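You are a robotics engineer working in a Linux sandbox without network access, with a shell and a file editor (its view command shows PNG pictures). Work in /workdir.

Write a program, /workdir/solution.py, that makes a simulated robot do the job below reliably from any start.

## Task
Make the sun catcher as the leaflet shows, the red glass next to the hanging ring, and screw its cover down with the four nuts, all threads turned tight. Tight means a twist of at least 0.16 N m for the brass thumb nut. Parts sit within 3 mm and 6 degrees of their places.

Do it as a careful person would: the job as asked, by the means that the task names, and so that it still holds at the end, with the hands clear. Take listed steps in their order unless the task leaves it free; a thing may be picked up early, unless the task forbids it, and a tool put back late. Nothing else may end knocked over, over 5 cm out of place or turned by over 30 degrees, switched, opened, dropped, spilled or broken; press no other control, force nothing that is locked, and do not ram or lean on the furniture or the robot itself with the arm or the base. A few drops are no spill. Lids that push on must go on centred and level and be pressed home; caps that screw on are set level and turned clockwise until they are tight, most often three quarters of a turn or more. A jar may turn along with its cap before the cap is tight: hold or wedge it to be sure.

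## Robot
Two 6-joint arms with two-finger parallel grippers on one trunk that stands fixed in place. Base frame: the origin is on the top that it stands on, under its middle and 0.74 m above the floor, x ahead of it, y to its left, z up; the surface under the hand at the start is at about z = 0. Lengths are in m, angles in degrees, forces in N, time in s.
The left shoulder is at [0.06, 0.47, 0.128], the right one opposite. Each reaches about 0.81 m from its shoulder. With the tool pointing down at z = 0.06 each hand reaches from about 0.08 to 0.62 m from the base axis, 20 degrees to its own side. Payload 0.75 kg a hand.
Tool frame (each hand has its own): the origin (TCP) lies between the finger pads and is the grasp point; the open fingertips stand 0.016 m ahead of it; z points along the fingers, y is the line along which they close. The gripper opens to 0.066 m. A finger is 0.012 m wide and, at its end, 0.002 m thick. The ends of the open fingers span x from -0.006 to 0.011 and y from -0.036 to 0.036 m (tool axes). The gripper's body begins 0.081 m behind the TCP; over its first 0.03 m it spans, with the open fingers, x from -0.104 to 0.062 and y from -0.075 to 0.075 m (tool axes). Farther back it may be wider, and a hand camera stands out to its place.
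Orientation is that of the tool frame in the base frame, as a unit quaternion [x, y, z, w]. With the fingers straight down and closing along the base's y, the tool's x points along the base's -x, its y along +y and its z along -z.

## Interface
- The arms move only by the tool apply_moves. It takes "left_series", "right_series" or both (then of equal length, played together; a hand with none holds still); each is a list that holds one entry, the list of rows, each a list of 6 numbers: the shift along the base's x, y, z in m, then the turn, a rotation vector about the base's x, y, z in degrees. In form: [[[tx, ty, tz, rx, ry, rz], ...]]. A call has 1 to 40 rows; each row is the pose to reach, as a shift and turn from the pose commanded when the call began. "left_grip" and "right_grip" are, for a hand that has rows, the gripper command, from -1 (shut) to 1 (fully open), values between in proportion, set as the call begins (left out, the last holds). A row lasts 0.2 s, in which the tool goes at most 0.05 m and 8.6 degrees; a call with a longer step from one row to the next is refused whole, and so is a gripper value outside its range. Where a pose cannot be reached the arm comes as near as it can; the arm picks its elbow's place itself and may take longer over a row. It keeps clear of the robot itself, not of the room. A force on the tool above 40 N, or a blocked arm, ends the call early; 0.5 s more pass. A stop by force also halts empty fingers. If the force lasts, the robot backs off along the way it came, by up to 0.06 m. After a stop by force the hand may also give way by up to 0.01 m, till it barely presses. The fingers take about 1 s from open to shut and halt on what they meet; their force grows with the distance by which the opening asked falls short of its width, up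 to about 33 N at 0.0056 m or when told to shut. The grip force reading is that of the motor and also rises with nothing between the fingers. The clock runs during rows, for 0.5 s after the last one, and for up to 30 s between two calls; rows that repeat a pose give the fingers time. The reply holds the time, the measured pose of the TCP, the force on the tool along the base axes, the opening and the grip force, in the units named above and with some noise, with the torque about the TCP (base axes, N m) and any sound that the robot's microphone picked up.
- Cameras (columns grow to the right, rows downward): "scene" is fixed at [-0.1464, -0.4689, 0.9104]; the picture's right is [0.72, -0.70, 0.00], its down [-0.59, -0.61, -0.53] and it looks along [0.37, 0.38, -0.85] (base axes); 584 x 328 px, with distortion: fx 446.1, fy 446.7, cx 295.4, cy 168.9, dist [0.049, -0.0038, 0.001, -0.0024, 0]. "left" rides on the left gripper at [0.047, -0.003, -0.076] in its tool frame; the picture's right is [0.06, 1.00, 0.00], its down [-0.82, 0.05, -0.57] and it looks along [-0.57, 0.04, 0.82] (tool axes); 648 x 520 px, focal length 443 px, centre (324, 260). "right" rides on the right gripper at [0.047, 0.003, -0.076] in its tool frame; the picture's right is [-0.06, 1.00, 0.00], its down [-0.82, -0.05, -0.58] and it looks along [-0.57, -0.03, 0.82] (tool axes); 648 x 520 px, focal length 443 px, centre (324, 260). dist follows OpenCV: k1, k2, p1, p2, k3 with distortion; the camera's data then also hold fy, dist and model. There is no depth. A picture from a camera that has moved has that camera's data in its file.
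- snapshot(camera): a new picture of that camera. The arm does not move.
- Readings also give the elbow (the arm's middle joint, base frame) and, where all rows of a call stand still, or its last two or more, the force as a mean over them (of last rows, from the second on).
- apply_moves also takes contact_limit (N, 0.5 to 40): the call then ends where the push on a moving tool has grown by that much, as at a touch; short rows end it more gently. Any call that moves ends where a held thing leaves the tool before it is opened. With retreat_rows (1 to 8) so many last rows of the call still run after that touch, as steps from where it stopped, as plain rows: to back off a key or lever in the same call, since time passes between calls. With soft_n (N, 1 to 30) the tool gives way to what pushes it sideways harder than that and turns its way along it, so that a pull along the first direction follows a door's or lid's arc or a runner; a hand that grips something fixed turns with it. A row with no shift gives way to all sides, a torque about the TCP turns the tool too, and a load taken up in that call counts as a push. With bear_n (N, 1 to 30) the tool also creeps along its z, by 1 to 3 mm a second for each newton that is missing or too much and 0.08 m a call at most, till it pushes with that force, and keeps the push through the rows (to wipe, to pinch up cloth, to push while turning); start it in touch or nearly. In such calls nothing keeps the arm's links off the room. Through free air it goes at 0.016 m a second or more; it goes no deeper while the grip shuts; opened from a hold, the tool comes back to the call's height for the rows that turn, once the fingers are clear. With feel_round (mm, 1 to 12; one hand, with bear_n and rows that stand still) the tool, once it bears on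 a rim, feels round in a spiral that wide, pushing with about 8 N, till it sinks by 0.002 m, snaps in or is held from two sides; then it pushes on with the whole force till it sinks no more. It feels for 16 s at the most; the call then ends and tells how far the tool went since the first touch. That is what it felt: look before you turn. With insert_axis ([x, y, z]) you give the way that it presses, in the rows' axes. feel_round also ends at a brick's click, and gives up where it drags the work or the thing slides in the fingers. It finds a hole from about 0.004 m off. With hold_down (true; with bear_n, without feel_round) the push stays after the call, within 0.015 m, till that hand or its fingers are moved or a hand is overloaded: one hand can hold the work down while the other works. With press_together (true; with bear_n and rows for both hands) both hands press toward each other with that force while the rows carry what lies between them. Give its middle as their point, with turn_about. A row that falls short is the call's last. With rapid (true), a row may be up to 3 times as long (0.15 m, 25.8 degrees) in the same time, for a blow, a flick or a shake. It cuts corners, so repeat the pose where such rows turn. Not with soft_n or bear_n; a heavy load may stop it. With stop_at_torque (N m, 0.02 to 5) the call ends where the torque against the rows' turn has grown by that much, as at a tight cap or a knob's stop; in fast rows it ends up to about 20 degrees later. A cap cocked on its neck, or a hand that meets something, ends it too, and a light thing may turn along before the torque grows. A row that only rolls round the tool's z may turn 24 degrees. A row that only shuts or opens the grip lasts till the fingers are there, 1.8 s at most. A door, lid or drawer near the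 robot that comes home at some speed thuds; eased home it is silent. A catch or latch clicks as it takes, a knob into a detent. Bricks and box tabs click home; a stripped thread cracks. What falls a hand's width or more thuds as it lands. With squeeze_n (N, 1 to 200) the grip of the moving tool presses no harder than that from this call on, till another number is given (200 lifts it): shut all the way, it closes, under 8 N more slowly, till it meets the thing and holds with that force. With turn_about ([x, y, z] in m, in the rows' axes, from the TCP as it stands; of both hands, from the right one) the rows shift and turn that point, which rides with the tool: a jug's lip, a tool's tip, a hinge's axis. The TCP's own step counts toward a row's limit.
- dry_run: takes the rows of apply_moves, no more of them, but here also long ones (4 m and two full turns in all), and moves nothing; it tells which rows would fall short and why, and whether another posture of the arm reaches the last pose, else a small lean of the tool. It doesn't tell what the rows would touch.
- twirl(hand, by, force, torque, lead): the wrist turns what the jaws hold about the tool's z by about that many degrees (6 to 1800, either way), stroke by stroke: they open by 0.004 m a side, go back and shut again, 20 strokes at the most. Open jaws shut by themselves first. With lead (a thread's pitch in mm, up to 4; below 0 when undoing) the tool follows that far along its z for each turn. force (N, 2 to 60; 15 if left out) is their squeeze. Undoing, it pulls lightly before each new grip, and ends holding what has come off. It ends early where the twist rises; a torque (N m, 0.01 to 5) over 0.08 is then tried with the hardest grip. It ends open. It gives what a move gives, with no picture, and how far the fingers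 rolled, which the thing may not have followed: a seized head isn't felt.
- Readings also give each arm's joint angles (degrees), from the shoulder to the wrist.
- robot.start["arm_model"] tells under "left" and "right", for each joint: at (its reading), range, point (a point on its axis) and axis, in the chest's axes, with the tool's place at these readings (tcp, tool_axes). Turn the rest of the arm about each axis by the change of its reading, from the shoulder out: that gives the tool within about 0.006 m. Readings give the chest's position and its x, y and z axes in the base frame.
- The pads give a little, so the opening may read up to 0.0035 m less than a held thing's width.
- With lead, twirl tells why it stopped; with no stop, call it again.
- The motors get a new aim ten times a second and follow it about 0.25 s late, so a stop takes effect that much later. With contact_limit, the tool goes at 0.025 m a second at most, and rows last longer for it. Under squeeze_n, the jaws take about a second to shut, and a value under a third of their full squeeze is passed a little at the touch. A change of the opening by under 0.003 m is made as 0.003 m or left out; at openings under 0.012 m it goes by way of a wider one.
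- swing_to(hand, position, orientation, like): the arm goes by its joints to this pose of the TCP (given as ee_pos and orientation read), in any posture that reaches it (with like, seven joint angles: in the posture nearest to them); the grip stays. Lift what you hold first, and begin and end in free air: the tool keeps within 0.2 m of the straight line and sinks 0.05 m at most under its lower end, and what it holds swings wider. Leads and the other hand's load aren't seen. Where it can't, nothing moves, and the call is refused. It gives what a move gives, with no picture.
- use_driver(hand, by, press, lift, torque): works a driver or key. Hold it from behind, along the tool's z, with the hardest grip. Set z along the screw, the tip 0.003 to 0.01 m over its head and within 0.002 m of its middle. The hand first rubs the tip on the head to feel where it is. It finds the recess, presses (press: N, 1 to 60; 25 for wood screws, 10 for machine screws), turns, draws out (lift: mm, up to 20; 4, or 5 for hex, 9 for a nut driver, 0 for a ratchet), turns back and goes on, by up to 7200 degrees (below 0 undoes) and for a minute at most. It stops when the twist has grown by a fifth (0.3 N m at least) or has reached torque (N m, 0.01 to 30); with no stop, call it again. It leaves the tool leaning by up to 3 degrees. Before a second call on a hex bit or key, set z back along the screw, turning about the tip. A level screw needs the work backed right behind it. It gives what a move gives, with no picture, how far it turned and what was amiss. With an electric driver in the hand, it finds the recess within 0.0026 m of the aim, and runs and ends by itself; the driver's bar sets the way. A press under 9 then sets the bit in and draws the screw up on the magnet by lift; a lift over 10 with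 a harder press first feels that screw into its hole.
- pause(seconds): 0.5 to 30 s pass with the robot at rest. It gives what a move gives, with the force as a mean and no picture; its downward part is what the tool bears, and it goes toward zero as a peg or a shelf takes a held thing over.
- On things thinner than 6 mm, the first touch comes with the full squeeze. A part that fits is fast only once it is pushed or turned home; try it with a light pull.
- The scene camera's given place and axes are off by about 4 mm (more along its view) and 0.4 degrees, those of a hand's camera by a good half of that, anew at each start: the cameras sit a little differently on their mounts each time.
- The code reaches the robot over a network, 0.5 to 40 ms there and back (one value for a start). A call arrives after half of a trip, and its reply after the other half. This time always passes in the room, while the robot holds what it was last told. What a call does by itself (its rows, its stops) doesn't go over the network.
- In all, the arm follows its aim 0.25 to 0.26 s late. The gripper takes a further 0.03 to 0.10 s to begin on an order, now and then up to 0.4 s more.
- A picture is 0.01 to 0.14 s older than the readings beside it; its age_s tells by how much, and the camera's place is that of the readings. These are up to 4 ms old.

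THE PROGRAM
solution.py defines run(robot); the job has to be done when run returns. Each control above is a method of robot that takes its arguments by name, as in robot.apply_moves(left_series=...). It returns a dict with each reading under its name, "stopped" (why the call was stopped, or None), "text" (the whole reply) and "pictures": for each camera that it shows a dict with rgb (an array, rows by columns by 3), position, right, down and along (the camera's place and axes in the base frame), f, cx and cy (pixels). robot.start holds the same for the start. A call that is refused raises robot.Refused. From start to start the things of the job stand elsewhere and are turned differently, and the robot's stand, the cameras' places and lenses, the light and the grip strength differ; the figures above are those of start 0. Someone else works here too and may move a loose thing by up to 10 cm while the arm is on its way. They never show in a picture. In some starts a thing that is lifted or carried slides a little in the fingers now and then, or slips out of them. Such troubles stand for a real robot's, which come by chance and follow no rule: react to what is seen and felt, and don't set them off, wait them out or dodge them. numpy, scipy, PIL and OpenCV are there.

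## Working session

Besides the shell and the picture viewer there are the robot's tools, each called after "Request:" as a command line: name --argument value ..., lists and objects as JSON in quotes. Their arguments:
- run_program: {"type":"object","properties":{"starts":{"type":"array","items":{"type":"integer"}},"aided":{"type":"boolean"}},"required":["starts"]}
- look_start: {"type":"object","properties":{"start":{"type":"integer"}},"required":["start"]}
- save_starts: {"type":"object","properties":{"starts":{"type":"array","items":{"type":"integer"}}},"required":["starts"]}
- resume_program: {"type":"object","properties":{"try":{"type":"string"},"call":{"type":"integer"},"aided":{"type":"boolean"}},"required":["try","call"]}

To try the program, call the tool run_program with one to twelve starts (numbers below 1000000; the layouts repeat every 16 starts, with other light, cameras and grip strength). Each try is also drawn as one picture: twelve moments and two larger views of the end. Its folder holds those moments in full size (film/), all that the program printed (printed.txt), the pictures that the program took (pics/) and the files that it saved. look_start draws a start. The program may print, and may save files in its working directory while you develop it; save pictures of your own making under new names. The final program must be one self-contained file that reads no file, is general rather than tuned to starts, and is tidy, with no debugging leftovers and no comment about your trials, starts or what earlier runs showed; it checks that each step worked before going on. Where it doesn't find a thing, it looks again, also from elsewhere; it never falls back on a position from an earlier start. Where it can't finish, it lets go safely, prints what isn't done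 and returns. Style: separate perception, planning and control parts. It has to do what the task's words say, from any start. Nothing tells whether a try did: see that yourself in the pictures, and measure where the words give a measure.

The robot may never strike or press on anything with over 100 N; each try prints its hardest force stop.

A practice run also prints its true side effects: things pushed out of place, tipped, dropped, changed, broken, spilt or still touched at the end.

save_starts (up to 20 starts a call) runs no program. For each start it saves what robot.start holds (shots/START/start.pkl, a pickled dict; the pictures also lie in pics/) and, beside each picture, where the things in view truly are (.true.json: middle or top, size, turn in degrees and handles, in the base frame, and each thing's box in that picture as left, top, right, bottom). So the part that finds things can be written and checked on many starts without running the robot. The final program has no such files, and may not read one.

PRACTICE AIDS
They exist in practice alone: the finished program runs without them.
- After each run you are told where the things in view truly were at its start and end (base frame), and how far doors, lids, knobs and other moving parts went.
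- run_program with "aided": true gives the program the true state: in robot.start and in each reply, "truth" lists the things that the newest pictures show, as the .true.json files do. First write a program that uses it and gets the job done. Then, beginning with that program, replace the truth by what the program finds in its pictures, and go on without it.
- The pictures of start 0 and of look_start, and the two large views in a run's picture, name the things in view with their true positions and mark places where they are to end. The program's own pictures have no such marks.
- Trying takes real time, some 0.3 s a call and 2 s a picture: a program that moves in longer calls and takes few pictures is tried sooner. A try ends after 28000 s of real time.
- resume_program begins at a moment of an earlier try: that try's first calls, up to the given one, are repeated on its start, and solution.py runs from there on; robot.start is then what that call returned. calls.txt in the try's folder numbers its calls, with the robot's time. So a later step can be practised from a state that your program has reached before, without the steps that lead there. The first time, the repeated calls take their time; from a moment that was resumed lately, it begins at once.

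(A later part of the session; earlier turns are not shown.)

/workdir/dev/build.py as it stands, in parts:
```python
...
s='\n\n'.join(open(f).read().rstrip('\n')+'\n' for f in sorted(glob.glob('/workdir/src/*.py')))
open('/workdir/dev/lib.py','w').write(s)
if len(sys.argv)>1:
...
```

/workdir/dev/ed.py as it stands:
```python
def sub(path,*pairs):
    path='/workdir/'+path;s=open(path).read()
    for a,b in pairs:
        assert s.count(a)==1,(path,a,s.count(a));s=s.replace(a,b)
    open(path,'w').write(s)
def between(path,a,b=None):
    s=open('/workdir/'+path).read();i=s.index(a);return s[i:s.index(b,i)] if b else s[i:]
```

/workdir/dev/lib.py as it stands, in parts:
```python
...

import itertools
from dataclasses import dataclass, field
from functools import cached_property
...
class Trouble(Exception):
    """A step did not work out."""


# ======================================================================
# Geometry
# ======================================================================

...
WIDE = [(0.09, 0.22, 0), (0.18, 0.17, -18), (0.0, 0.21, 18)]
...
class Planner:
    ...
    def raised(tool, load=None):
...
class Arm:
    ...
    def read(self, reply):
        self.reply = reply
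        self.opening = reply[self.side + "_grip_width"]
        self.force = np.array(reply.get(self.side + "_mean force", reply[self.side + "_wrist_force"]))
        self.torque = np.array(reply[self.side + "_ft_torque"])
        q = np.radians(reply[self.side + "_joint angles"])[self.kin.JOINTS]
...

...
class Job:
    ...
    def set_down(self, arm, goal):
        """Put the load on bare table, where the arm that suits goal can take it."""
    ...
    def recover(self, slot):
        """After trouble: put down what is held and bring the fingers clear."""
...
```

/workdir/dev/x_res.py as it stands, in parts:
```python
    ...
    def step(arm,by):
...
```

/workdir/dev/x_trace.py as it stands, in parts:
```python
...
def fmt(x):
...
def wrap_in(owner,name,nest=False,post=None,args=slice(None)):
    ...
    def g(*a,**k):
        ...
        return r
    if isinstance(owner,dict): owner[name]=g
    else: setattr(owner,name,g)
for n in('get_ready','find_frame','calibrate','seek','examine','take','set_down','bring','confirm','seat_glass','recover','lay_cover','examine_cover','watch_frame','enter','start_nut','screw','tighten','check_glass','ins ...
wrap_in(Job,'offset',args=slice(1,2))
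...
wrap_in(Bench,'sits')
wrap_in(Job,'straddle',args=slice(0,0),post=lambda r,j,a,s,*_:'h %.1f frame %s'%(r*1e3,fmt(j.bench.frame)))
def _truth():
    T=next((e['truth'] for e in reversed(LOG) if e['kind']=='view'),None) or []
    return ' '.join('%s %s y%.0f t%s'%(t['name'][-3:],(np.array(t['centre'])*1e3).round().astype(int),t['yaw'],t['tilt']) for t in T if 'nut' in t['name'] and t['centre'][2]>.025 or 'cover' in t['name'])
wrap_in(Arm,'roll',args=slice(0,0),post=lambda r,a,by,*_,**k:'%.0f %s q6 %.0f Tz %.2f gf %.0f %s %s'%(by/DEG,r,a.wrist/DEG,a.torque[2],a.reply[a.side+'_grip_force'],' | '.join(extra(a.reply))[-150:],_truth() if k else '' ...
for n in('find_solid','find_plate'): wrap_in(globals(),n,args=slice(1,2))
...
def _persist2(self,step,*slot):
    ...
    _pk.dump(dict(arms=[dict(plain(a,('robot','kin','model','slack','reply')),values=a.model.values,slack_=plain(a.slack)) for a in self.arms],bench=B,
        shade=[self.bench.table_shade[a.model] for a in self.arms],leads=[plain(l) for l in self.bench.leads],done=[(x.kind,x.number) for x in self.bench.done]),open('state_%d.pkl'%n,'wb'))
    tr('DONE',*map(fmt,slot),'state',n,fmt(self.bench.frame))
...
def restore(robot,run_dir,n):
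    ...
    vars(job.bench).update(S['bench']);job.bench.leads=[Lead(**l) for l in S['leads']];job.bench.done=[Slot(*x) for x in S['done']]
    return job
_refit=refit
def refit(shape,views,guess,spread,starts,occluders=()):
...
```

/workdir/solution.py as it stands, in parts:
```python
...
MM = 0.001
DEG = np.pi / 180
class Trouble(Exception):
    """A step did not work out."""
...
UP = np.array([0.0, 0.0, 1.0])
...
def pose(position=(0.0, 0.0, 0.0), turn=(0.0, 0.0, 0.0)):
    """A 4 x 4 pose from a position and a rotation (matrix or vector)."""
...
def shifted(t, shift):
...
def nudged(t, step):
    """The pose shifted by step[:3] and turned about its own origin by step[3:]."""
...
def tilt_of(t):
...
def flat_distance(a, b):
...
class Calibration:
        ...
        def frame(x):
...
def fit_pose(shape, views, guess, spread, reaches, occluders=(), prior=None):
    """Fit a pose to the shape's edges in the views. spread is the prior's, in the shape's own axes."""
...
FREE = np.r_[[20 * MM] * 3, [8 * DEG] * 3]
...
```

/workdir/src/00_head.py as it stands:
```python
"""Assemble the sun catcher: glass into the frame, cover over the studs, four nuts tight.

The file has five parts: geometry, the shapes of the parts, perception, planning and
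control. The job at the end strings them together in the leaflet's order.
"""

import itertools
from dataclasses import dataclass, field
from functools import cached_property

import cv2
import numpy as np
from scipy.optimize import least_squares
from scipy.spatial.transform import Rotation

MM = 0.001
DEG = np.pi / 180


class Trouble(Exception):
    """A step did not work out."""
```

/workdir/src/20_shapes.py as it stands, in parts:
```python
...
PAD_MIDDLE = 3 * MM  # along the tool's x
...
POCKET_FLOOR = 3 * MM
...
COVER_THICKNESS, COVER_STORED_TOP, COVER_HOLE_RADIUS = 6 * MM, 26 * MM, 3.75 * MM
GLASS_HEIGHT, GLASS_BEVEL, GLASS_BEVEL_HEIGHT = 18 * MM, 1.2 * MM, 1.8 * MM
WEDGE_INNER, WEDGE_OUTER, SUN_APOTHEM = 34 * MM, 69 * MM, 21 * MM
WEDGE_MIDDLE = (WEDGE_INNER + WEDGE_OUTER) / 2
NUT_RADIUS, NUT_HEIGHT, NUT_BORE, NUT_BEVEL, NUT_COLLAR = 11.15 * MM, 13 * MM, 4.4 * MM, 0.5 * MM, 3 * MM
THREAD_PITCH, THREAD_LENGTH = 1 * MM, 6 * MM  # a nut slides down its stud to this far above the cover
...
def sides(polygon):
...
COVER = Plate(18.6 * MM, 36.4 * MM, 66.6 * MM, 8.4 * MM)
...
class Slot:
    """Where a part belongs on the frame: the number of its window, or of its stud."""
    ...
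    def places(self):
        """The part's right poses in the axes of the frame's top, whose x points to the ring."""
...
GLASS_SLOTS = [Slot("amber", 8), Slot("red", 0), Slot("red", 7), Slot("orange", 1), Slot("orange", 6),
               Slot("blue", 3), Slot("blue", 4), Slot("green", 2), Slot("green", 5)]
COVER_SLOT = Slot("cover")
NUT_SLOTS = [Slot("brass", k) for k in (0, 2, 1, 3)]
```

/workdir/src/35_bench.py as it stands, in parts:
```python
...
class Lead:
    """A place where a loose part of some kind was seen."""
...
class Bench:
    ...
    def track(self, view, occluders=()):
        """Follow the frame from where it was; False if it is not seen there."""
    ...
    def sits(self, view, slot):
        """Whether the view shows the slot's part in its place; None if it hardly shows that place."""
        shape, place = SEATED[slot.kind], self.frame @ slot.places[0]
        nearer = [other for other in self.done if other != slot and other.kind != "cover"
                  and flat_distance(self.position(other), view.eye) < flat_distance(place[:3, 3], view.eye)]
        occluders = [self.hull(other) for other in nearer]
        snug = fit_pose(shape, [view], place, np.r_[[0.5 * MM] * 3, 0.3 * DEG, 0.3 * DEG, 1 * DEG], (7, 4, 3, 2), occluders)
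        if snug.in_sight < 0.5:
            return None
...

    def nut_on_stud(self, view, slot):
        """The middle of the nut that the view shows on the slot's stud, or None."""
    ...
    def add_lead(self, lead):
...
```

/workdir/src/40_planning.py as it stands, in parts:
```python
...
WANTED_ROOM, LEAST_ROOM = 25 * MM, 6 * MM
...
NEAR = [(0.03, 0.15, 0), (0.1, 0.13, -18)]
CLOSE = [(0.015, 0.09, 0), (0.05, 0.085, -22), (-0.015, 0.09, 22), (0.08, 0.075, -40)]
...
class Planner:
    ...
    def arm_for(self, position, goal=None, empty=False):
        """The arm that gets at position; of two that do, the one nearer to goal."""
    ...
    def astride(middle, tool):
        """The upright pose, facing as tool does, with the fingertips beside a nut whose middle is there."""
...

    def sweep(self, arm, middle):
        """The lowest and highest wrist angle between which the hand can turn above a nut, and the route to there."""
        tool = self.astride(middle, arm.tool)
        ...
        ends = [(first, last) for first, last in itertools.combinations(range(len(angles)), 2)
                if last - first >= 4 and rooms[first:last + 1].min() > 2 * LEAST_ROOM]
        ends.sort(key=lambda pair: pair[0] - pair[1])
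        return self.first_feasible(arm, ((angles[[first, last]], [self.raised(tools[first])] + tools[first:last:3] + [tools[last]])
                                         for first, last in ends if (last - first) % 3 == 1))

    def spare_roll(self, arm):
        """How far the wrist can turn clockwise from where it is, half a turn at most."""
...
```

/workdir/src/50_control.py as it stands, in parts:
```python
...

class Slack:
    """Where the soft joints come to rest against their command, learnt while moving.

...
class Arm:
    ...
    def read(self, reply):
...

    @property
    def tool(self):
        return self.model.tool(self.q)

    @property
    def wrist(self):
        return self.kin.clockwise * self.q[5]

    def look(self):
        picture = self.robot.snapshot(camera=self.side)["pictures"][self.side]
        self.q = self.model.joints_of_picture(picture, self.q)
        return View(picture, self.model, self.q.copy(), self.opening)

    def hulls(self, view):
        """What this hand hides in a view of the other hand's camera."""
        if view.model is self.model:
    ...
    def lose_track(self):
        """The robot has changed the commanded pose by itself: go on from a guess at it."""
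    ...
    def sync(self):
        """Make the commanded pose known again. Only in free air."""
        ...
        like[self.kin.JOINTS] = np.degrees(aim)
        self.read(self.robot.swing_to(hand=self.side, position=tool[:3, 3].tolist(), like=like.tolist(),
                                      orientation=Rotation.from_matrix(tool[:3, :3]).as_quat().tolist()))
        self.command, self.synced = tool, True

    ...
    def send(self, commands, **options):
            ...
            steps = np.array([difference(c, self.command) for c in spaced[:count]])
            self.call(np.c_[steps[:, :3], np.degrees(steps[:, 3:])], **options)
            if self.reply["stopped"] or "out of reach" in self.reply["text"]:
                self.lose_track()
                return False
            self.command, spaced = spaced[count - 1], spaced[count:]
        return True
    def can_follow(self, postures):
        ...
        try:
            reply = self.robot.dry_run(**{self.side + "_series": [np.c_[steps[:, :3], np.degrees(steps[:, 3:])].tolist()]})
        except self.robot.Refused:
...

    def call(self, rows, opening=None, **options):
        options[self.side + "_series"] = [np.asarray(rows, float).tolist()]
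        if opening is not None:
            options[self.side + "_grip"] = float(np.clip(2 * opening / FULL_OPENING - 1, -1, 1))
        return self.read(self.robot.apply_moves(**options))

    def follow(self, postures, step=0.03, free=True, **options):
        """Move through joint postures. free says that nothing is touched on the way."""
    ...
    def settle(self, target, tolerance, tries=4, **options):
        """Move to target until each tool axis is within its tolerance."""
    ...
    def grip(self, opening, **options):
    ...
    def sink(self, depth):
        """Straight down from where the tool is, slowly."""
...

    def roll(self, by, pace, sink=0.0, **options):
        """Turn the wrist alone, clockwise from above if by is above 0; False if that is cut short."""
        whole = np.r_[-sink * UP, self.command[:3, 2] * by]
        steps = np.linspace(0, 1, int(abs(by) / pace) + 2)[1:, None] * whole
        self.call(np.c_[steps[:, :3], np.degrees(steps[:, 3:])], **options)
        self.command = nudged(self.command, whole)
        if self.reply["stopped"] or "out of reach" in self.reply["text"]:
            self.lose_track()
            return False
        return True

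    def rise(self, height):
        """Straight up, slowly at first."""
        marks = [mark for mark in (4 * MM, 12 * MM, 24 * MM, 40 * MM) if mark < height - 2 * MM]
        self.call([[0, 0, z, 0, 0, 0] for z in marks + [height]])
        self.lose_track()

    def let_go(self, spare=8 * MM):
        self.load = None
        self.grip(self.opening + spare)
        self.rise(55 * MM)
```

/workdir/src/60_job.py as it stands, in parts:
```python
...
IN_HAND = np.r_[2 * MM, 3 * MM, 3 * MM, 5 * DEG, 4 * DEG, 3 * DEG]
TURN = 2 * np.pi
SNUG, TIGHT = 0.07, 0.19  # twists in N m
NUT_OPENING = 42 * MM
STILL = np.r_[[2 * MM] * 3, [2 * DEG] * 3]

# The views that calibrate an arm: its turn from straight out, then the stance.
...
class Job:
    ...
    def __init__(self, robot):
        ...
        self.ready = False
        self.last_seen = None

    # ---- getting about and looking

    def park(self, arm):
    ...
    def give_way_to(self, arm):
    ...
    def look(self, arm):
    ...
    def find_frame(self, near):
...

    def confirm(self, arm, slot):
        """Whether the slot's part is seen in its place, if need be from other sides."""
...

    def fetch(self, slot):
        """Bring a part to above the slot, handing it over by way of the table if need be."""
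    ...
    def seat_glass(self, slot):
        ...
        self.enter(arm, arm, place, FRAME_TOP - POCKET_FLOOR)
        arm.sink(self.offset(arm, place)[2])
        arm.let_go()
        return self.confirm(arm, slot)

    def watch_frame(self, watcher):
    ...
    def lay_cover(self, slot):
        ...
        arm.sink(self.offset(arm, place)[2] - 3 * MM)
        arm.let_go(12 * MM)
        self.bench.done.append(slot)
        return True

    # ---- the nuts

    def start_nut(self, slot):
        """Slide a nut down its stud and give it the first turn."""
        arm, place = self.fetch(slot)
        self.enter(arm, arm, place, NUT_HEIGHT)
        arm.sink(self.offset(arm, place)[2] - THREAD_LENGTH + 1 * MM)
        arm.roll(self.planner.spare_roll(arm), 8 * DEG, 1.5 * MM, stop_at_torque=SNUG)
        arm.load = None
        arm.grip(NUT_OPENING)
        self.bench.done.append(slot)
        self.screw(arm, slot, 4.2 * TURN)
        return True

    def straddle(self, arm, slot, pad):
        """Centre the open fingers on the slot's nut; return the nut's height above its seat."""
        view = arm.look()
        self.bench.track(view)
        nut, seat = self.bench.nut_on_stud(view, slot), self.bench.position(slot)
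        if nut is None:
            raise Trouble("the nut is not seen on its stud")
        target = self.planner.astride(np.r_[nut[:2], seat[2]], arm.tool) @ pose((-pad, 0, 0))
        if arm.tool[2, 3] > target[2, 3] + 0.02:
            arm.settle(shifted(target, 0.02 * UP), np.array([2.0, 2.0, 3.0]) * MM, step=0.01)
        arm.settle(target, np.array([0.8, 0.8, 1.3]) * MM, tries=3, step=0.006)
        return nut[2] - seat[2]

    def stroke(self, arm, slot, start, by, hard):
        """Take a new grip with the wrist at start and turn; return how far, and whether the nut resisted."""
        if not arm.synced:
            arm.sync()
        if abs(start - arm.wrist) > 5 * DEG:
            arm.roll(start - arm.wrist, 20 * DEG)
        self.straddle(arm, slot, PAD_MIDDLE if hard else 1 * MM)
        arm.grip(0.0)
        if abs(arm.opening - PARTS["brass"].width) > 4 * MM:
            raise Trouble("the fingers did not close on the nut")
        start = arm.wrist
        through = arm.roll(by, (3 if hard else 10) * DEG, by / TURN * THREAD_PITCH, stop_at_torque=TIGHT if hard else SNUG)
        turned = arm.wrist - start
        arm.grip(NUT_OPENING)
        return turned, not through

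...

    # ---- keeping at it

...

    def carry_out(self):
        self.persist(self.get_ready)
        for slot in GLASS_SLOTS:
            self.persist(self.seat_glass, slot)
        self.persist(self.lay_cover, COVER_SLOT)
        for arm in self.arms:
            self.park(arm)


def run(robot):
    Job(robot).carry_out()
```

```bash
cd /workdir; cp -r src /tmp/src_before_nuts; cat > /tmp/e1.py <<'EOF'
import sys;sys.path.insert(0,'/workdir/dev')
from ed import *
# ---- control
sub('src/50_control.py',
('''    @property
    def wrist(self):
        return self.kin.clockwise * self.q[5]
''','''    @property
    def wrist(self):
        return self.kin.clockwise * self.q[5]

    @property
    def twist(self):
        """The torque against a clockwise roll, with the wrist's own friction in it."""
        return -self.torque @ self.tool[:3, 2]

    def order(self, control, **arguments):
        try:
            return self.read(control(**arguments))
        except self.robot.Refused as refusal:
            raise Trouble(f"the {self.side} arm refused: {refusal}") from None
'''),
('''        self.read(self.robot.swing_to(hand=self.side, position=tool[:3, 3].tolist(), like=like.tolist(),
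                                      orientation=Rotation.from_matrix(tool[:3, :3]).as_quat().tolist()))
''','''        self.order(self.robot.swing_to, hand=self.side, position=tool[:3, 3].tolist(), like=like.tolist(),
                   orientation=Rotation.from_matrix(tool[:3, :3]).as_quat().tolist())
'''),
('''        return self.read(self.robot.apply_moves(**options))
''','''        self.order(self.robot.apply_moves, **options)
        if self.reply["stopped"] or "out of reach" in self.reply["text"]:
            self.lose_track()
            return False
        return True
'''),
('''    def call(self, rows, opening=None, **options):
''','''    def call(self, rows, opening=None, **options):
        """Play rows; False if the call ended early."""
'''),
('''            self.call(np.c_[steps[:, :3], np.degrees(steps[:, 3:])], **options)
            if self.reply["stopped"] or "out of reach" in self.reply["text"]:
                self.lose_track()
                return False
            self.command, spaced''','''            if not self.call(in_rows(steps), **options):
                return False
            self.command, spaced'''),
('''{self.side + "_series": [np.c_[steps[:, :3], np.degrees(steps[:, 3:])].tolist()]}''','''{self.side + "_series": [in_rows(steps).tolist()]}'''),
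(between('src/50_control.py','    def roll(self','    def rise(self'),'''    def roll(self, by, pace, sink=0.0, **options):
        """Turn the wrist alone, clockwise from above if by is above 0; True if a torque ends that early."""
        whole = np.r_[-sink * UP, self.command[:3, 2] * by]
        if self.call(in_rows(np.linspace(0, 1, int(abs(by) / pace) + 2)[1:, None] * whole), **options):
            self.command = nudged(self.command, whole)
        return "torque" in (self.reply["stopped"] or "")

    def wind(self, wrist):
        """Bring the wrist to this angle. Only in free air."""
        if not self.synced:
            self.sync()
        if abs(wrist - self.wrist) > 5 * DEG:
            self.roll(wrist - self.wrist, 20 * DEG)

    def twists(self, count, step=12 * DEG):
        """Roll on in short steps and read the twist after each."""
        for _ in range(count):
            self.roll(step, 4.1 * DEG)
            yield self.twist

'''),
('''    def let_go(self, spare=8 * MM):
        self.load = None
        self.grip(self.opening + spare)
        self.rise(55 * MM)''','''    def let_go(self, spare=8 * MM, height=55 * MM):
        self.load = None
        self.grip(self.opening + spare)
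        self.rise(height)'''),
('''class Slack:
''','''def in_rows(steps):
    return np.c_[steps[:, :3], np.degrees(steps[:, 3:])]


class Slack:
'''))
# ---- planning
sub('src/40_planning.py',
('''    def sweep(self, arm, middle):
        """The lowest and highest wrist angle between which the hand can turn above a nut, and the route to there."""''',
'''    def sweep(self, arm, middle, span):
        """Two wrist angles, up to span apart, between which the hand can turn above a nut, and the route to there."""'''),
('''                if last - first >= 4 and rooms[first:last + 1].min() > 2 * LEAST_ROOM]
        ends.sort(key=lambda pair: pair[0] - pair[1])
''','''                if last - first >= 7 and (last - first) % 3 == 1 and angles[last] - angles[first] < span + DEG
                and rooms[first:last + 1].min() > 2 * LEAST_ROOM]
        ends.sort(key=lambda pair: (pair[0] - pair[1], abs(angles[pair[0]] - arm.wrist)))
'''),
('''for first, last in ends if (last - first) % 3 == 1))''','''for first, last in ends))'''))
# ---- bench
sub('src/35_bench.py',
('''        """Whether the view shows the slot's part in its place; None if it hardly shows that place."""
''','''        """Whether the view shows the slot's part in its place; None if it hardly shows that place."""
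        if slot.kind == "brass":
            return self.nut_on_stud(view, slot) is not None
        if slot == COVER_SLOT:
            cover = fit_pose(COVER, [view], self.frame @ slot.places[0], FREE, (5, 3, 2))
            return cover.support > 0.7 and abs(cover.position[2] - COVER_TOP) < 2.5 * MM and tilt_of(cover.place) < 2.5 * DEG
'''))
sub('src/20_shapes.py',('''WEDGE_INNER, WEDGE_OUTER, SUN_APOTHEM =''','''COVER_TOP = POCKET_FLOOR + GLASS_HEIGHT + COVER_THICKNESS
WEDGE_INNER, WEDGE_OUTER, SUN_APOTHEM ='''))
# ---- job
J='src/60_job.py'
sub(J,
(between(J,'TURN = 2','STILL ='),'''TURN = 2 * np.pi
SNUG, TIGHT, WELL_TIGHT = 0.07, 0.16, 0.2  # twists in N m
LOOSE_GAP = 1.5 * MM  # between a nut and the cover, till all four are on
NUT_SPARE = 20 * MM
'''),
('''        self.last_seen = None

    # ---- getting about''','''        self.last_seen = None
        self.gaps = {}

    # ---- getting about'''),
(between(J,'    def confirm(self','    def fetch(self'),'''    def confirm(self, slot, arm=None):
        """Whether the slot's part is seen in its place, if need be from other sides. arm is one that is there."""
        views, noes = [], 0
        while noes < 3 and len(views) < 5:
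            position = self.bench.position(slot)
            if views or arm is None:
                arm = arm or self.planner.arm_for(position)
                views.append(self.look_at(arm, position, NEAR if slot == COVER_SLOT else CLOSE, views))
            else:
                views.append(arm.look())
            if self.bench.track(views[-1]):
                verdict = self.bench.sits(views[-1], slot)
                if verdict:
                    return True
                noes += verdict is not None
            elif len(views) == 2:
                self.find_frame(self.bench.frame[:3, 3])
        self.bench.done.remove(slot)
        self.last_seen = self.bench.position(slot)
        self.bench.add_lead(Lead(slot.kind, self.last_seen, 0.0))
        return False

'''),
('''        arm.sink(self.offset(arm, place)[2])
        arm.let_go()
        return self.confirm(arm, slot)
''','''        arm.sink(self.offset(arm, place)[2])
        arm.let_go()
        return arm
'''),
('''        arm.let_go(12 * MM)
        self.bench.done.append(slot)
        return True
''','''        arm.let_go(12 * MM)
        return arm
'''),
(between(J,'    # ---- the nuts','    # ---- keeping at it'),'''    def start_nut(self, slot):
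        """Slide a nut down its stud and give it the first turn."""
        arm, place = self.fetch(slot)
        self.enter(arm, arm, place, NUT_HEIGHT)
        arm.sink(self.offset(arm, place)[2] - THREAD_LENGTH + 1 * MM)
        start = arm.wrist
        arm.roll(self.planner.spare_roll(arm), 8 * DEG, 1.5 * MM, stop_at_torque=SNUG)
        self.gaps[slot] = THREAD_LENGTH - (arm.wrist - start) / TURN * THREAD_PITCH
        arm.let_go(NUT_SPARE, 35 * MM)
        return arm

    def put(self, slot):
        """Put the slot's part in, unless it is there already; True if it is then seen in its place."""
        arm = None
        if slot not in self.bench.done:
            arm = {"cover": self.lay_cover, "brass": self.start_nut}.get(slot.kind, self.seat_glass)(slot)
            self.bench.done.append(slot)
        return self.confirm(slot, arm)

    def check_glass(self):
        """Look all the glass over once more before it is covered."""
        arm = self.planner.arm_for(self.bench.frame[:3, 3])
        doubtful, views = list(GLASS_SLOTS), []
        while doubtful and len(views) < 2:
            views.append(self.look_at(arm, self.bench.frame[:3, 3], NEAR, views))
            if self.bench.track(views[-1]):
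                doubtful = [slot for slot in doubtful if not self.bench.sits(views[-1], slot)]
        for slot in doubtful:
            self.persist(self.put, slot)
        return True

    # ---- turning the nuts

    def go_to_nut(self, slot, span):
        """Bring a hand above the nut; return the arm and the wrist angles between which it can turn there."""
        seat = self.bench.position(slot)
        arm = min(self.arms, key=lambda arm: flat_distance(arm.tool[:3, 3], seat))
        there = flat_distance(arm.tool[:3, 3], seat) < 0.015
        if not there:
            arm = self.planner.arm_for(seat)
            self.give_way_to(arm)
        (low, high), route = self.planner.sweep(arm, seat, span)
        if not (there and low - 10 * DEG < arm.wrist < high + 10 * DEG):
            arm.follow(route, opening=2 * NUT_RADIUS + NUT_SPARE)
        return arm, low, high

    def sight_nut(self, arm, slot):
        view = arm.look()
        self.bench.track(view)
        nut = self.bench.nut_on_stud(view, slot)
        if nut is None:
            self.find_frame(self.bench.frame[:3, 3])
            self.persist(self.put, slot)
            raise Trouble("the nut was not where it was expected")
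        return nut

    def grip_nut(self, arm, slot, pad):
        """Come down round the nut and grip it, with it at pad along the tool's x; return its gap as seen."""
        nut = self.sight_nut(arm, slot)
        seat = self.bench.position(slot)
        target = self.planner.astride(np.r_[nut[:2], seat[2]], arm.tool) @ pose((-pad, 0, 0))
        if flat_distance(arm.tool[:3, 3], target[:3, 3]) > 6 * MM:
            arm.settle(shifted(target, 0.02 * UP), np.array([2.0, 2.0, 3.0]) * MM, step=0.01)
        arm.settle(target, np.array([0.8, 0.8, 1.3]) * MM, tries=3, step=0.006)
        arm.grip(0.0)
        if abs(arm.opening - 2 * NUT_RADIUS) > 4 * MM:
            arm.grip(2 * NUT_RADIUS + NUT_SPARE)
            raise Trouble("the fingers did not close on the nut")
        return nut[2] - seat[2]

    def stroke(self, arm, slot, start, by):
        """Turn the nut from this wrist angle on; return its gap as seen before, and whether it came to bear."""
        arm.wind(start)
        gap = self.grip_nut(arm, slot, 1 * MM)
        start = arm.wrist
        bears = arm.roll(by, 10 * DEG, by / TURN * THREAD_PITCH, **{"stop_at_torque": SNUG} if by > 0 else {})
        self.gaps[slot] -= (arm.wrist - start) / TURN * THREAD_PITCH
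        arm.let_go(NUT_SPARE, 28 * MM)
        return gap, bears

    def run_down(self, slot):
        """Spin the nut down to just above the cover, which one nut alone would lever up."""
        arm, low, high = self.go_to_nut(slot, TURN)
        lags = [0.0]
        for _ in range(int(10 * TURN / (high - low))):
            expected = self.gaps[slot]
            rest = (expected - LOOSE_GAP) / THREAD_PITCH * TURN
            if rest < 45 * DEG:
                return True
            gap, _ = self.stroke(arm, slot, low, min(rest, high - low))
            lags.append(gap - expected)
            if min(lags[-2:]) > 2 * MM:
                self.gaps[slot] += min(lags[-2:])
                lags.append(0.0)
        raise Trouble("the nut does not go down its thread")

    def make_snug(self, slot):
        """Turn the nut until it bears. The first one rocks the cover before that, so it is eased back again."""
        arm, low, high = self.go_to_nut(slot, TURN)
        for _ in range(int(6 * TURN / (high - low))):
            gap, bears = self.stroke(arm, slot, low, high - low)
            if bears and min(gap, self.gaps[slot]) < 2 * MM:
                if slot == NUT_SLOTS[0]:
                    self.stroke(arm, slot, max(arm.wrist, low + TURN / 4), -TURN / 4)
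                return True
        raise Trouble("the nut does not come to bear")

    def tighten(self, slot):
        """Turn the nut with the hardest grip until the twist, less the wrist's own friction, shows that it is tight."""
        arm, low, _ = self.go_to_nut(slot, 105 * DEG)
        twists = []
        for _ in range(12):
            arm.wind(low)
            friction = np.mean(list(arm.twists(3)))
            self.grip_nut(arm, slot, PAD_MIDDLE)
            twists.append(np.mean(list(arm.twists(4))[1:]) - friction)
            arm.let_go(NUT_SPARE, 28 * MM)
            if twists[-1] > WELL_TIGHT or len(twists) > 3 and np.mean(twists[-3:]) > TIGHT:
                return True
        raise Trouble(f"the twist stays at {np.mean(twists[-3:]):.2f} N m")

'''),
(between(J,'    def carry_out(self'),'''    def carry_out(self):
        self.persist(self.get_ready)
        for slot in GLASS_SLOTS:
            self.persist(self.put, slot)
        self.persist(self.check_glass)
        self.persist(self.put, COVER_SLOT)
        for slot in NUT_SLOTS:
            self.persist(self.put, slot)
            self.persist(self.run_down, slot)
        for slot in NUT_SLOTS:
            self.persist(self.make_snug, slot)
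        for slot in NUT_SLOTS * 2:
            self.persist(self.tighten, slot)
        for arm in self.arms:
            self.park(arm)


def run(robot):
    Job(robot).carry_out()
'''))
X='dev/x_trace.py'
sub(X,("'start_nut','screw','tighten','check_glass','inspect')","'start_nut','run_down','make_snug','tighten','check_glass','inspect')"),
(between(X,"wrap_in(Job,'straddle'","def _truth"),"wrap_in(Job,'grip_nut',args=slice(0,0),post=lambda r,j,a,s,*_:'h %.1f exp %.1f frame %s'%(r*1e3,j.gaps[s]*1e3,fmt(j.bench.frame)))\n"),
("'%.0f %s q6 %.0f Tz %.2f gf %.0f %s %s'%(by/DEG,r,a.wrist/DEG,a.torque[2],","'%.0f %s q6 %.0f tw %.2f gf %.0f %s %s'%(by/DEG,r,a.wrist/DEG,a.twist,"),
("_truth() if k else ''","_truth() if k or a.opening<.03 else ''"),
("done=[(x.kind,x.number) for x in self.bench.done])","done=[(x.kind,x.number) for x in self.bench.done],gaps={k.number:v for k,v in self.gaps.items()})"),
("    return job\n","    job.gaps={Slot('brass',k):v for k,v in S.get('gaps',{}).items()}\n    return job\n"))
EOF
python /tmp/e1.py && python dev/build.py dev/x_trace.py && grep -n "NUT_OPENING\|straddle\|self.screw" solution.py; python -m pyflakes solution.py 2>&1 | head; sed -n '/def recover/,/def carry_out/p' src/60_job.py
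```

```text
python3.13: No module named pyflakes
    def recover(self, slot):
        """After trouble: put down what is held and bring the fingers clear."""
        for arm in self.arms:
            if arm.load and not arm.holds:
                self.last_seen, arm.load = arm.tool[:3, 3], None
            if self.planner.raised(arm.tool, arm.load)[2, 3] > arm.tool[2, 3] + 0.01:
                arm.rise(0.045)
        for arm in self.arms:
            if arm.load:
                self.set_down(arm, self.bench.position(slot))

    def persist(self, step, *slot):
        """Try a step until it reports success."""
        self.last_seen = None
        for _ in range(self.TRIES):
            try:
                if any(arm.load for arm in self.arms):
                    self.recover(*slot)
                if step(*slot):
                    return
            except Trouble as trouble:
                print(f"{slot[0] if slot else 'getting ready'}: {trouble}")
                try:
                    self.recover(*slot or [None])
                except Trouble as more:
                    print(f"  and {more}")
        raise Trouble("giving up")

    def carry_out(self):
```

```bash
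cd /workdir; cat > /tmp/e2.py <<'EOF'
import sys;sys.path.insert(0,'/workdir/dev')
from ed import *
J='src/60_job.py'
sub('src/00_head.py',('''    """A step did not work out."""
''','''    """A step did not work out."""


class GivingUp(Exception):
    """A step did not work out however often it was tried."""
'''))
sub('src/50_control.py',('''        self.opening = reply[self.side + "_grip_width"]
''','''        self.opening = reply[self.side + "_grip_width"]
        self.squeeze = reply[self.side + "_grip_force"]
'''))
sub(J,
('''        arm, low, high = self.go_to_nut(slot, TURN)
        for _ in range(int(6 * TURN / (high - low))):
            gap, bears = self.stroke(arm, slot, low, high - low)
            if bears and min(gap, self.gaps[slot]) < 2 * MM:
''','''        arm, low, high = self.go_to_nut(slot, TURN)
        bears = False
        for _ in range(int(6 * TURN / (high - low))):
            before, bears = bears, self.stroke(arm, slot, low, high - low)[1]
            if bears and (before or self.gaps[slot] < 0.6 * MM):
'''),
(between(J,'    def recover(self'),'''    def recover(self):
        """After trouble: bring the fingers clear, put down what they hold and look for what they lost."""
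        for arm in self.arms:
            lost = arm.load is not None and not arm.holds
            if lost:
                self.last_seen, arm.load = arm.tool[:3, 3] * [1, 1, 0], None
            if arm.load is None and arm.squeeze > 10:
                arm.grip(arm.opening + 8 * MM)
            if self.planner.raised(arm.tool, arm.load)[2, 3] > arm.tool[2, 3] + 0.01:
                arm.rise(0.045)
            if lost:
                self.look_at(arm, self.last_seen, NEAR + WIDE)
        for arm in self.arms:
            if arm.load:
                self.set_down(arm, self.bench.frame[:3, 3])

    def persist(self, step, *slot):
        """Try a step until it reports success."""
        name = step.__name__.replace("_", " ") + "".join(f" {each}" for each in slot)
        self.last_seen = None
        for _ in range(self.TRIES):
            try:
                if any(arm.load for arm in self.arms):
                    self.recover()
                if step(*slot):
                    return
                print(f"{name}: it is not seen in its place")
            except Trouble as trouble:
                print(f"{name}: {trouble}")
                with contextlib.suppress(Trouble):
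                    self.recover()
        raise GivingUp(name)

    def carry_out(self):
        self.persist(self.get_ready)
        for slot in GLASS_SLOTS:
            self.persist(self.put, slot)
        self.persist(self.check_glass)
        self.persist(self.put, COVER_SLOT)
        for slot in NUT_SLOTS:
            self.persist(self.put, slot)
            self.persist(self.run_down, slot)
        for slot in NUT_SLOTS:
            self.persist(self.make_snug, slot)
        for slot in NUT_SLOTS * 2:
            self.persist(self.tighten, slot)

    def stand_clear(self):
        with contextlib.suppress(Trouble):
            self.recover()
        for arm in self.arms:
            with contextlib.suppress(Trouble):
                self.park(arm)

    def report(self):
        missing = [f"{slot} is not in place" for slot in [*GLASS_SLOTS, COVER_SLOT, *NUT_SLOTS] if slot not in self.bench.done]
        loose = [f"{slot} is not tight" for slot in NUT_SLOTS if slot in self.bench.done and slot not in self.tight]
        print("Not done: " + "; ".join(missing + loose) if missing or loose else "The sun catcher is assembled and its nuts are tight.")


def run(robot):
    job = Job(robot)
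    try:
        job.carry_out()
    except GivingUp as step:
        print(f"Giving up at this step: {step}")
    finally:
        job.stand_clear()
        job.report()
'''),
('''        self.gaps = {}
''','''        self.gaps = {}
        self.tight = set()
'''),
('''        arm, low, _ = self.go_to_nut(slot, 105 * DEG)
        twists = []
''','''        self.tight.discard(slot)
        arm, low, _ = self.go_to_nut(slot, 105 * DEG)
        twists = []
'''),
('''np.mean(twists[-3:]) > TIGHT:
                return True''','''np.mean(twists[-3:]) > TIGHT:
                self.tight.add(slot)
                return True'''))
sub('src/00_head.py',('import itertools\n','import contextlib\nimport itertools\n'),('dataclass, field','dataclass'))
sub('dev/x_trace.py',("    if isinstance(owner,dict): owner[name]=g","    g.__name__=name\n    if isinstance(owner,dict): owner[name]=g"))
EOF
python /tmp/e2.py && python dev/build.py dev/x_trace.py && python - <<'EOF'
import ast,builtins,sys
src=open('/workdir/dev/lib.py').read();t=ast.parse(src)
names={n.id for n in ast.walk(t) if isinstance(n,ast.Name) and isinstance(n.ctx,ast.Load)}
defs={n.id for n in ast.walk(t) if isinstance(n,ast.Name) and isinstance(n.ctx,ast.Store)}|{n.name for n in ast.walk(t) if isinstance(n,(ast.FunctionDef,ast.ClassDef))}|{a.arg for n in ast.walk(t) if isinstance(n,ast.arguments) for a in n.args+[x for x in (n.vararg,n.kwarg) if x]}|{(a.asname or a.name) for n in ast.walk(t) if isinstance(n,(ast.Import,ast.ImportFrom)) for a in n.names}|{n.name for n in ast.walk(t) if isinstance(n,ast.ExceptHandler)}
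print('undefined',names-defs-set(dir(builtins)))
attrs={n.attr for n in ast.walk(t) if isinstance(n,ast.Attribute)}
print('unused',defs-names-attrs)
EOF
```

```text
undefined set()
unused {None, 'LEVEL', 'run', '__str__', '_', '__init__'}
```

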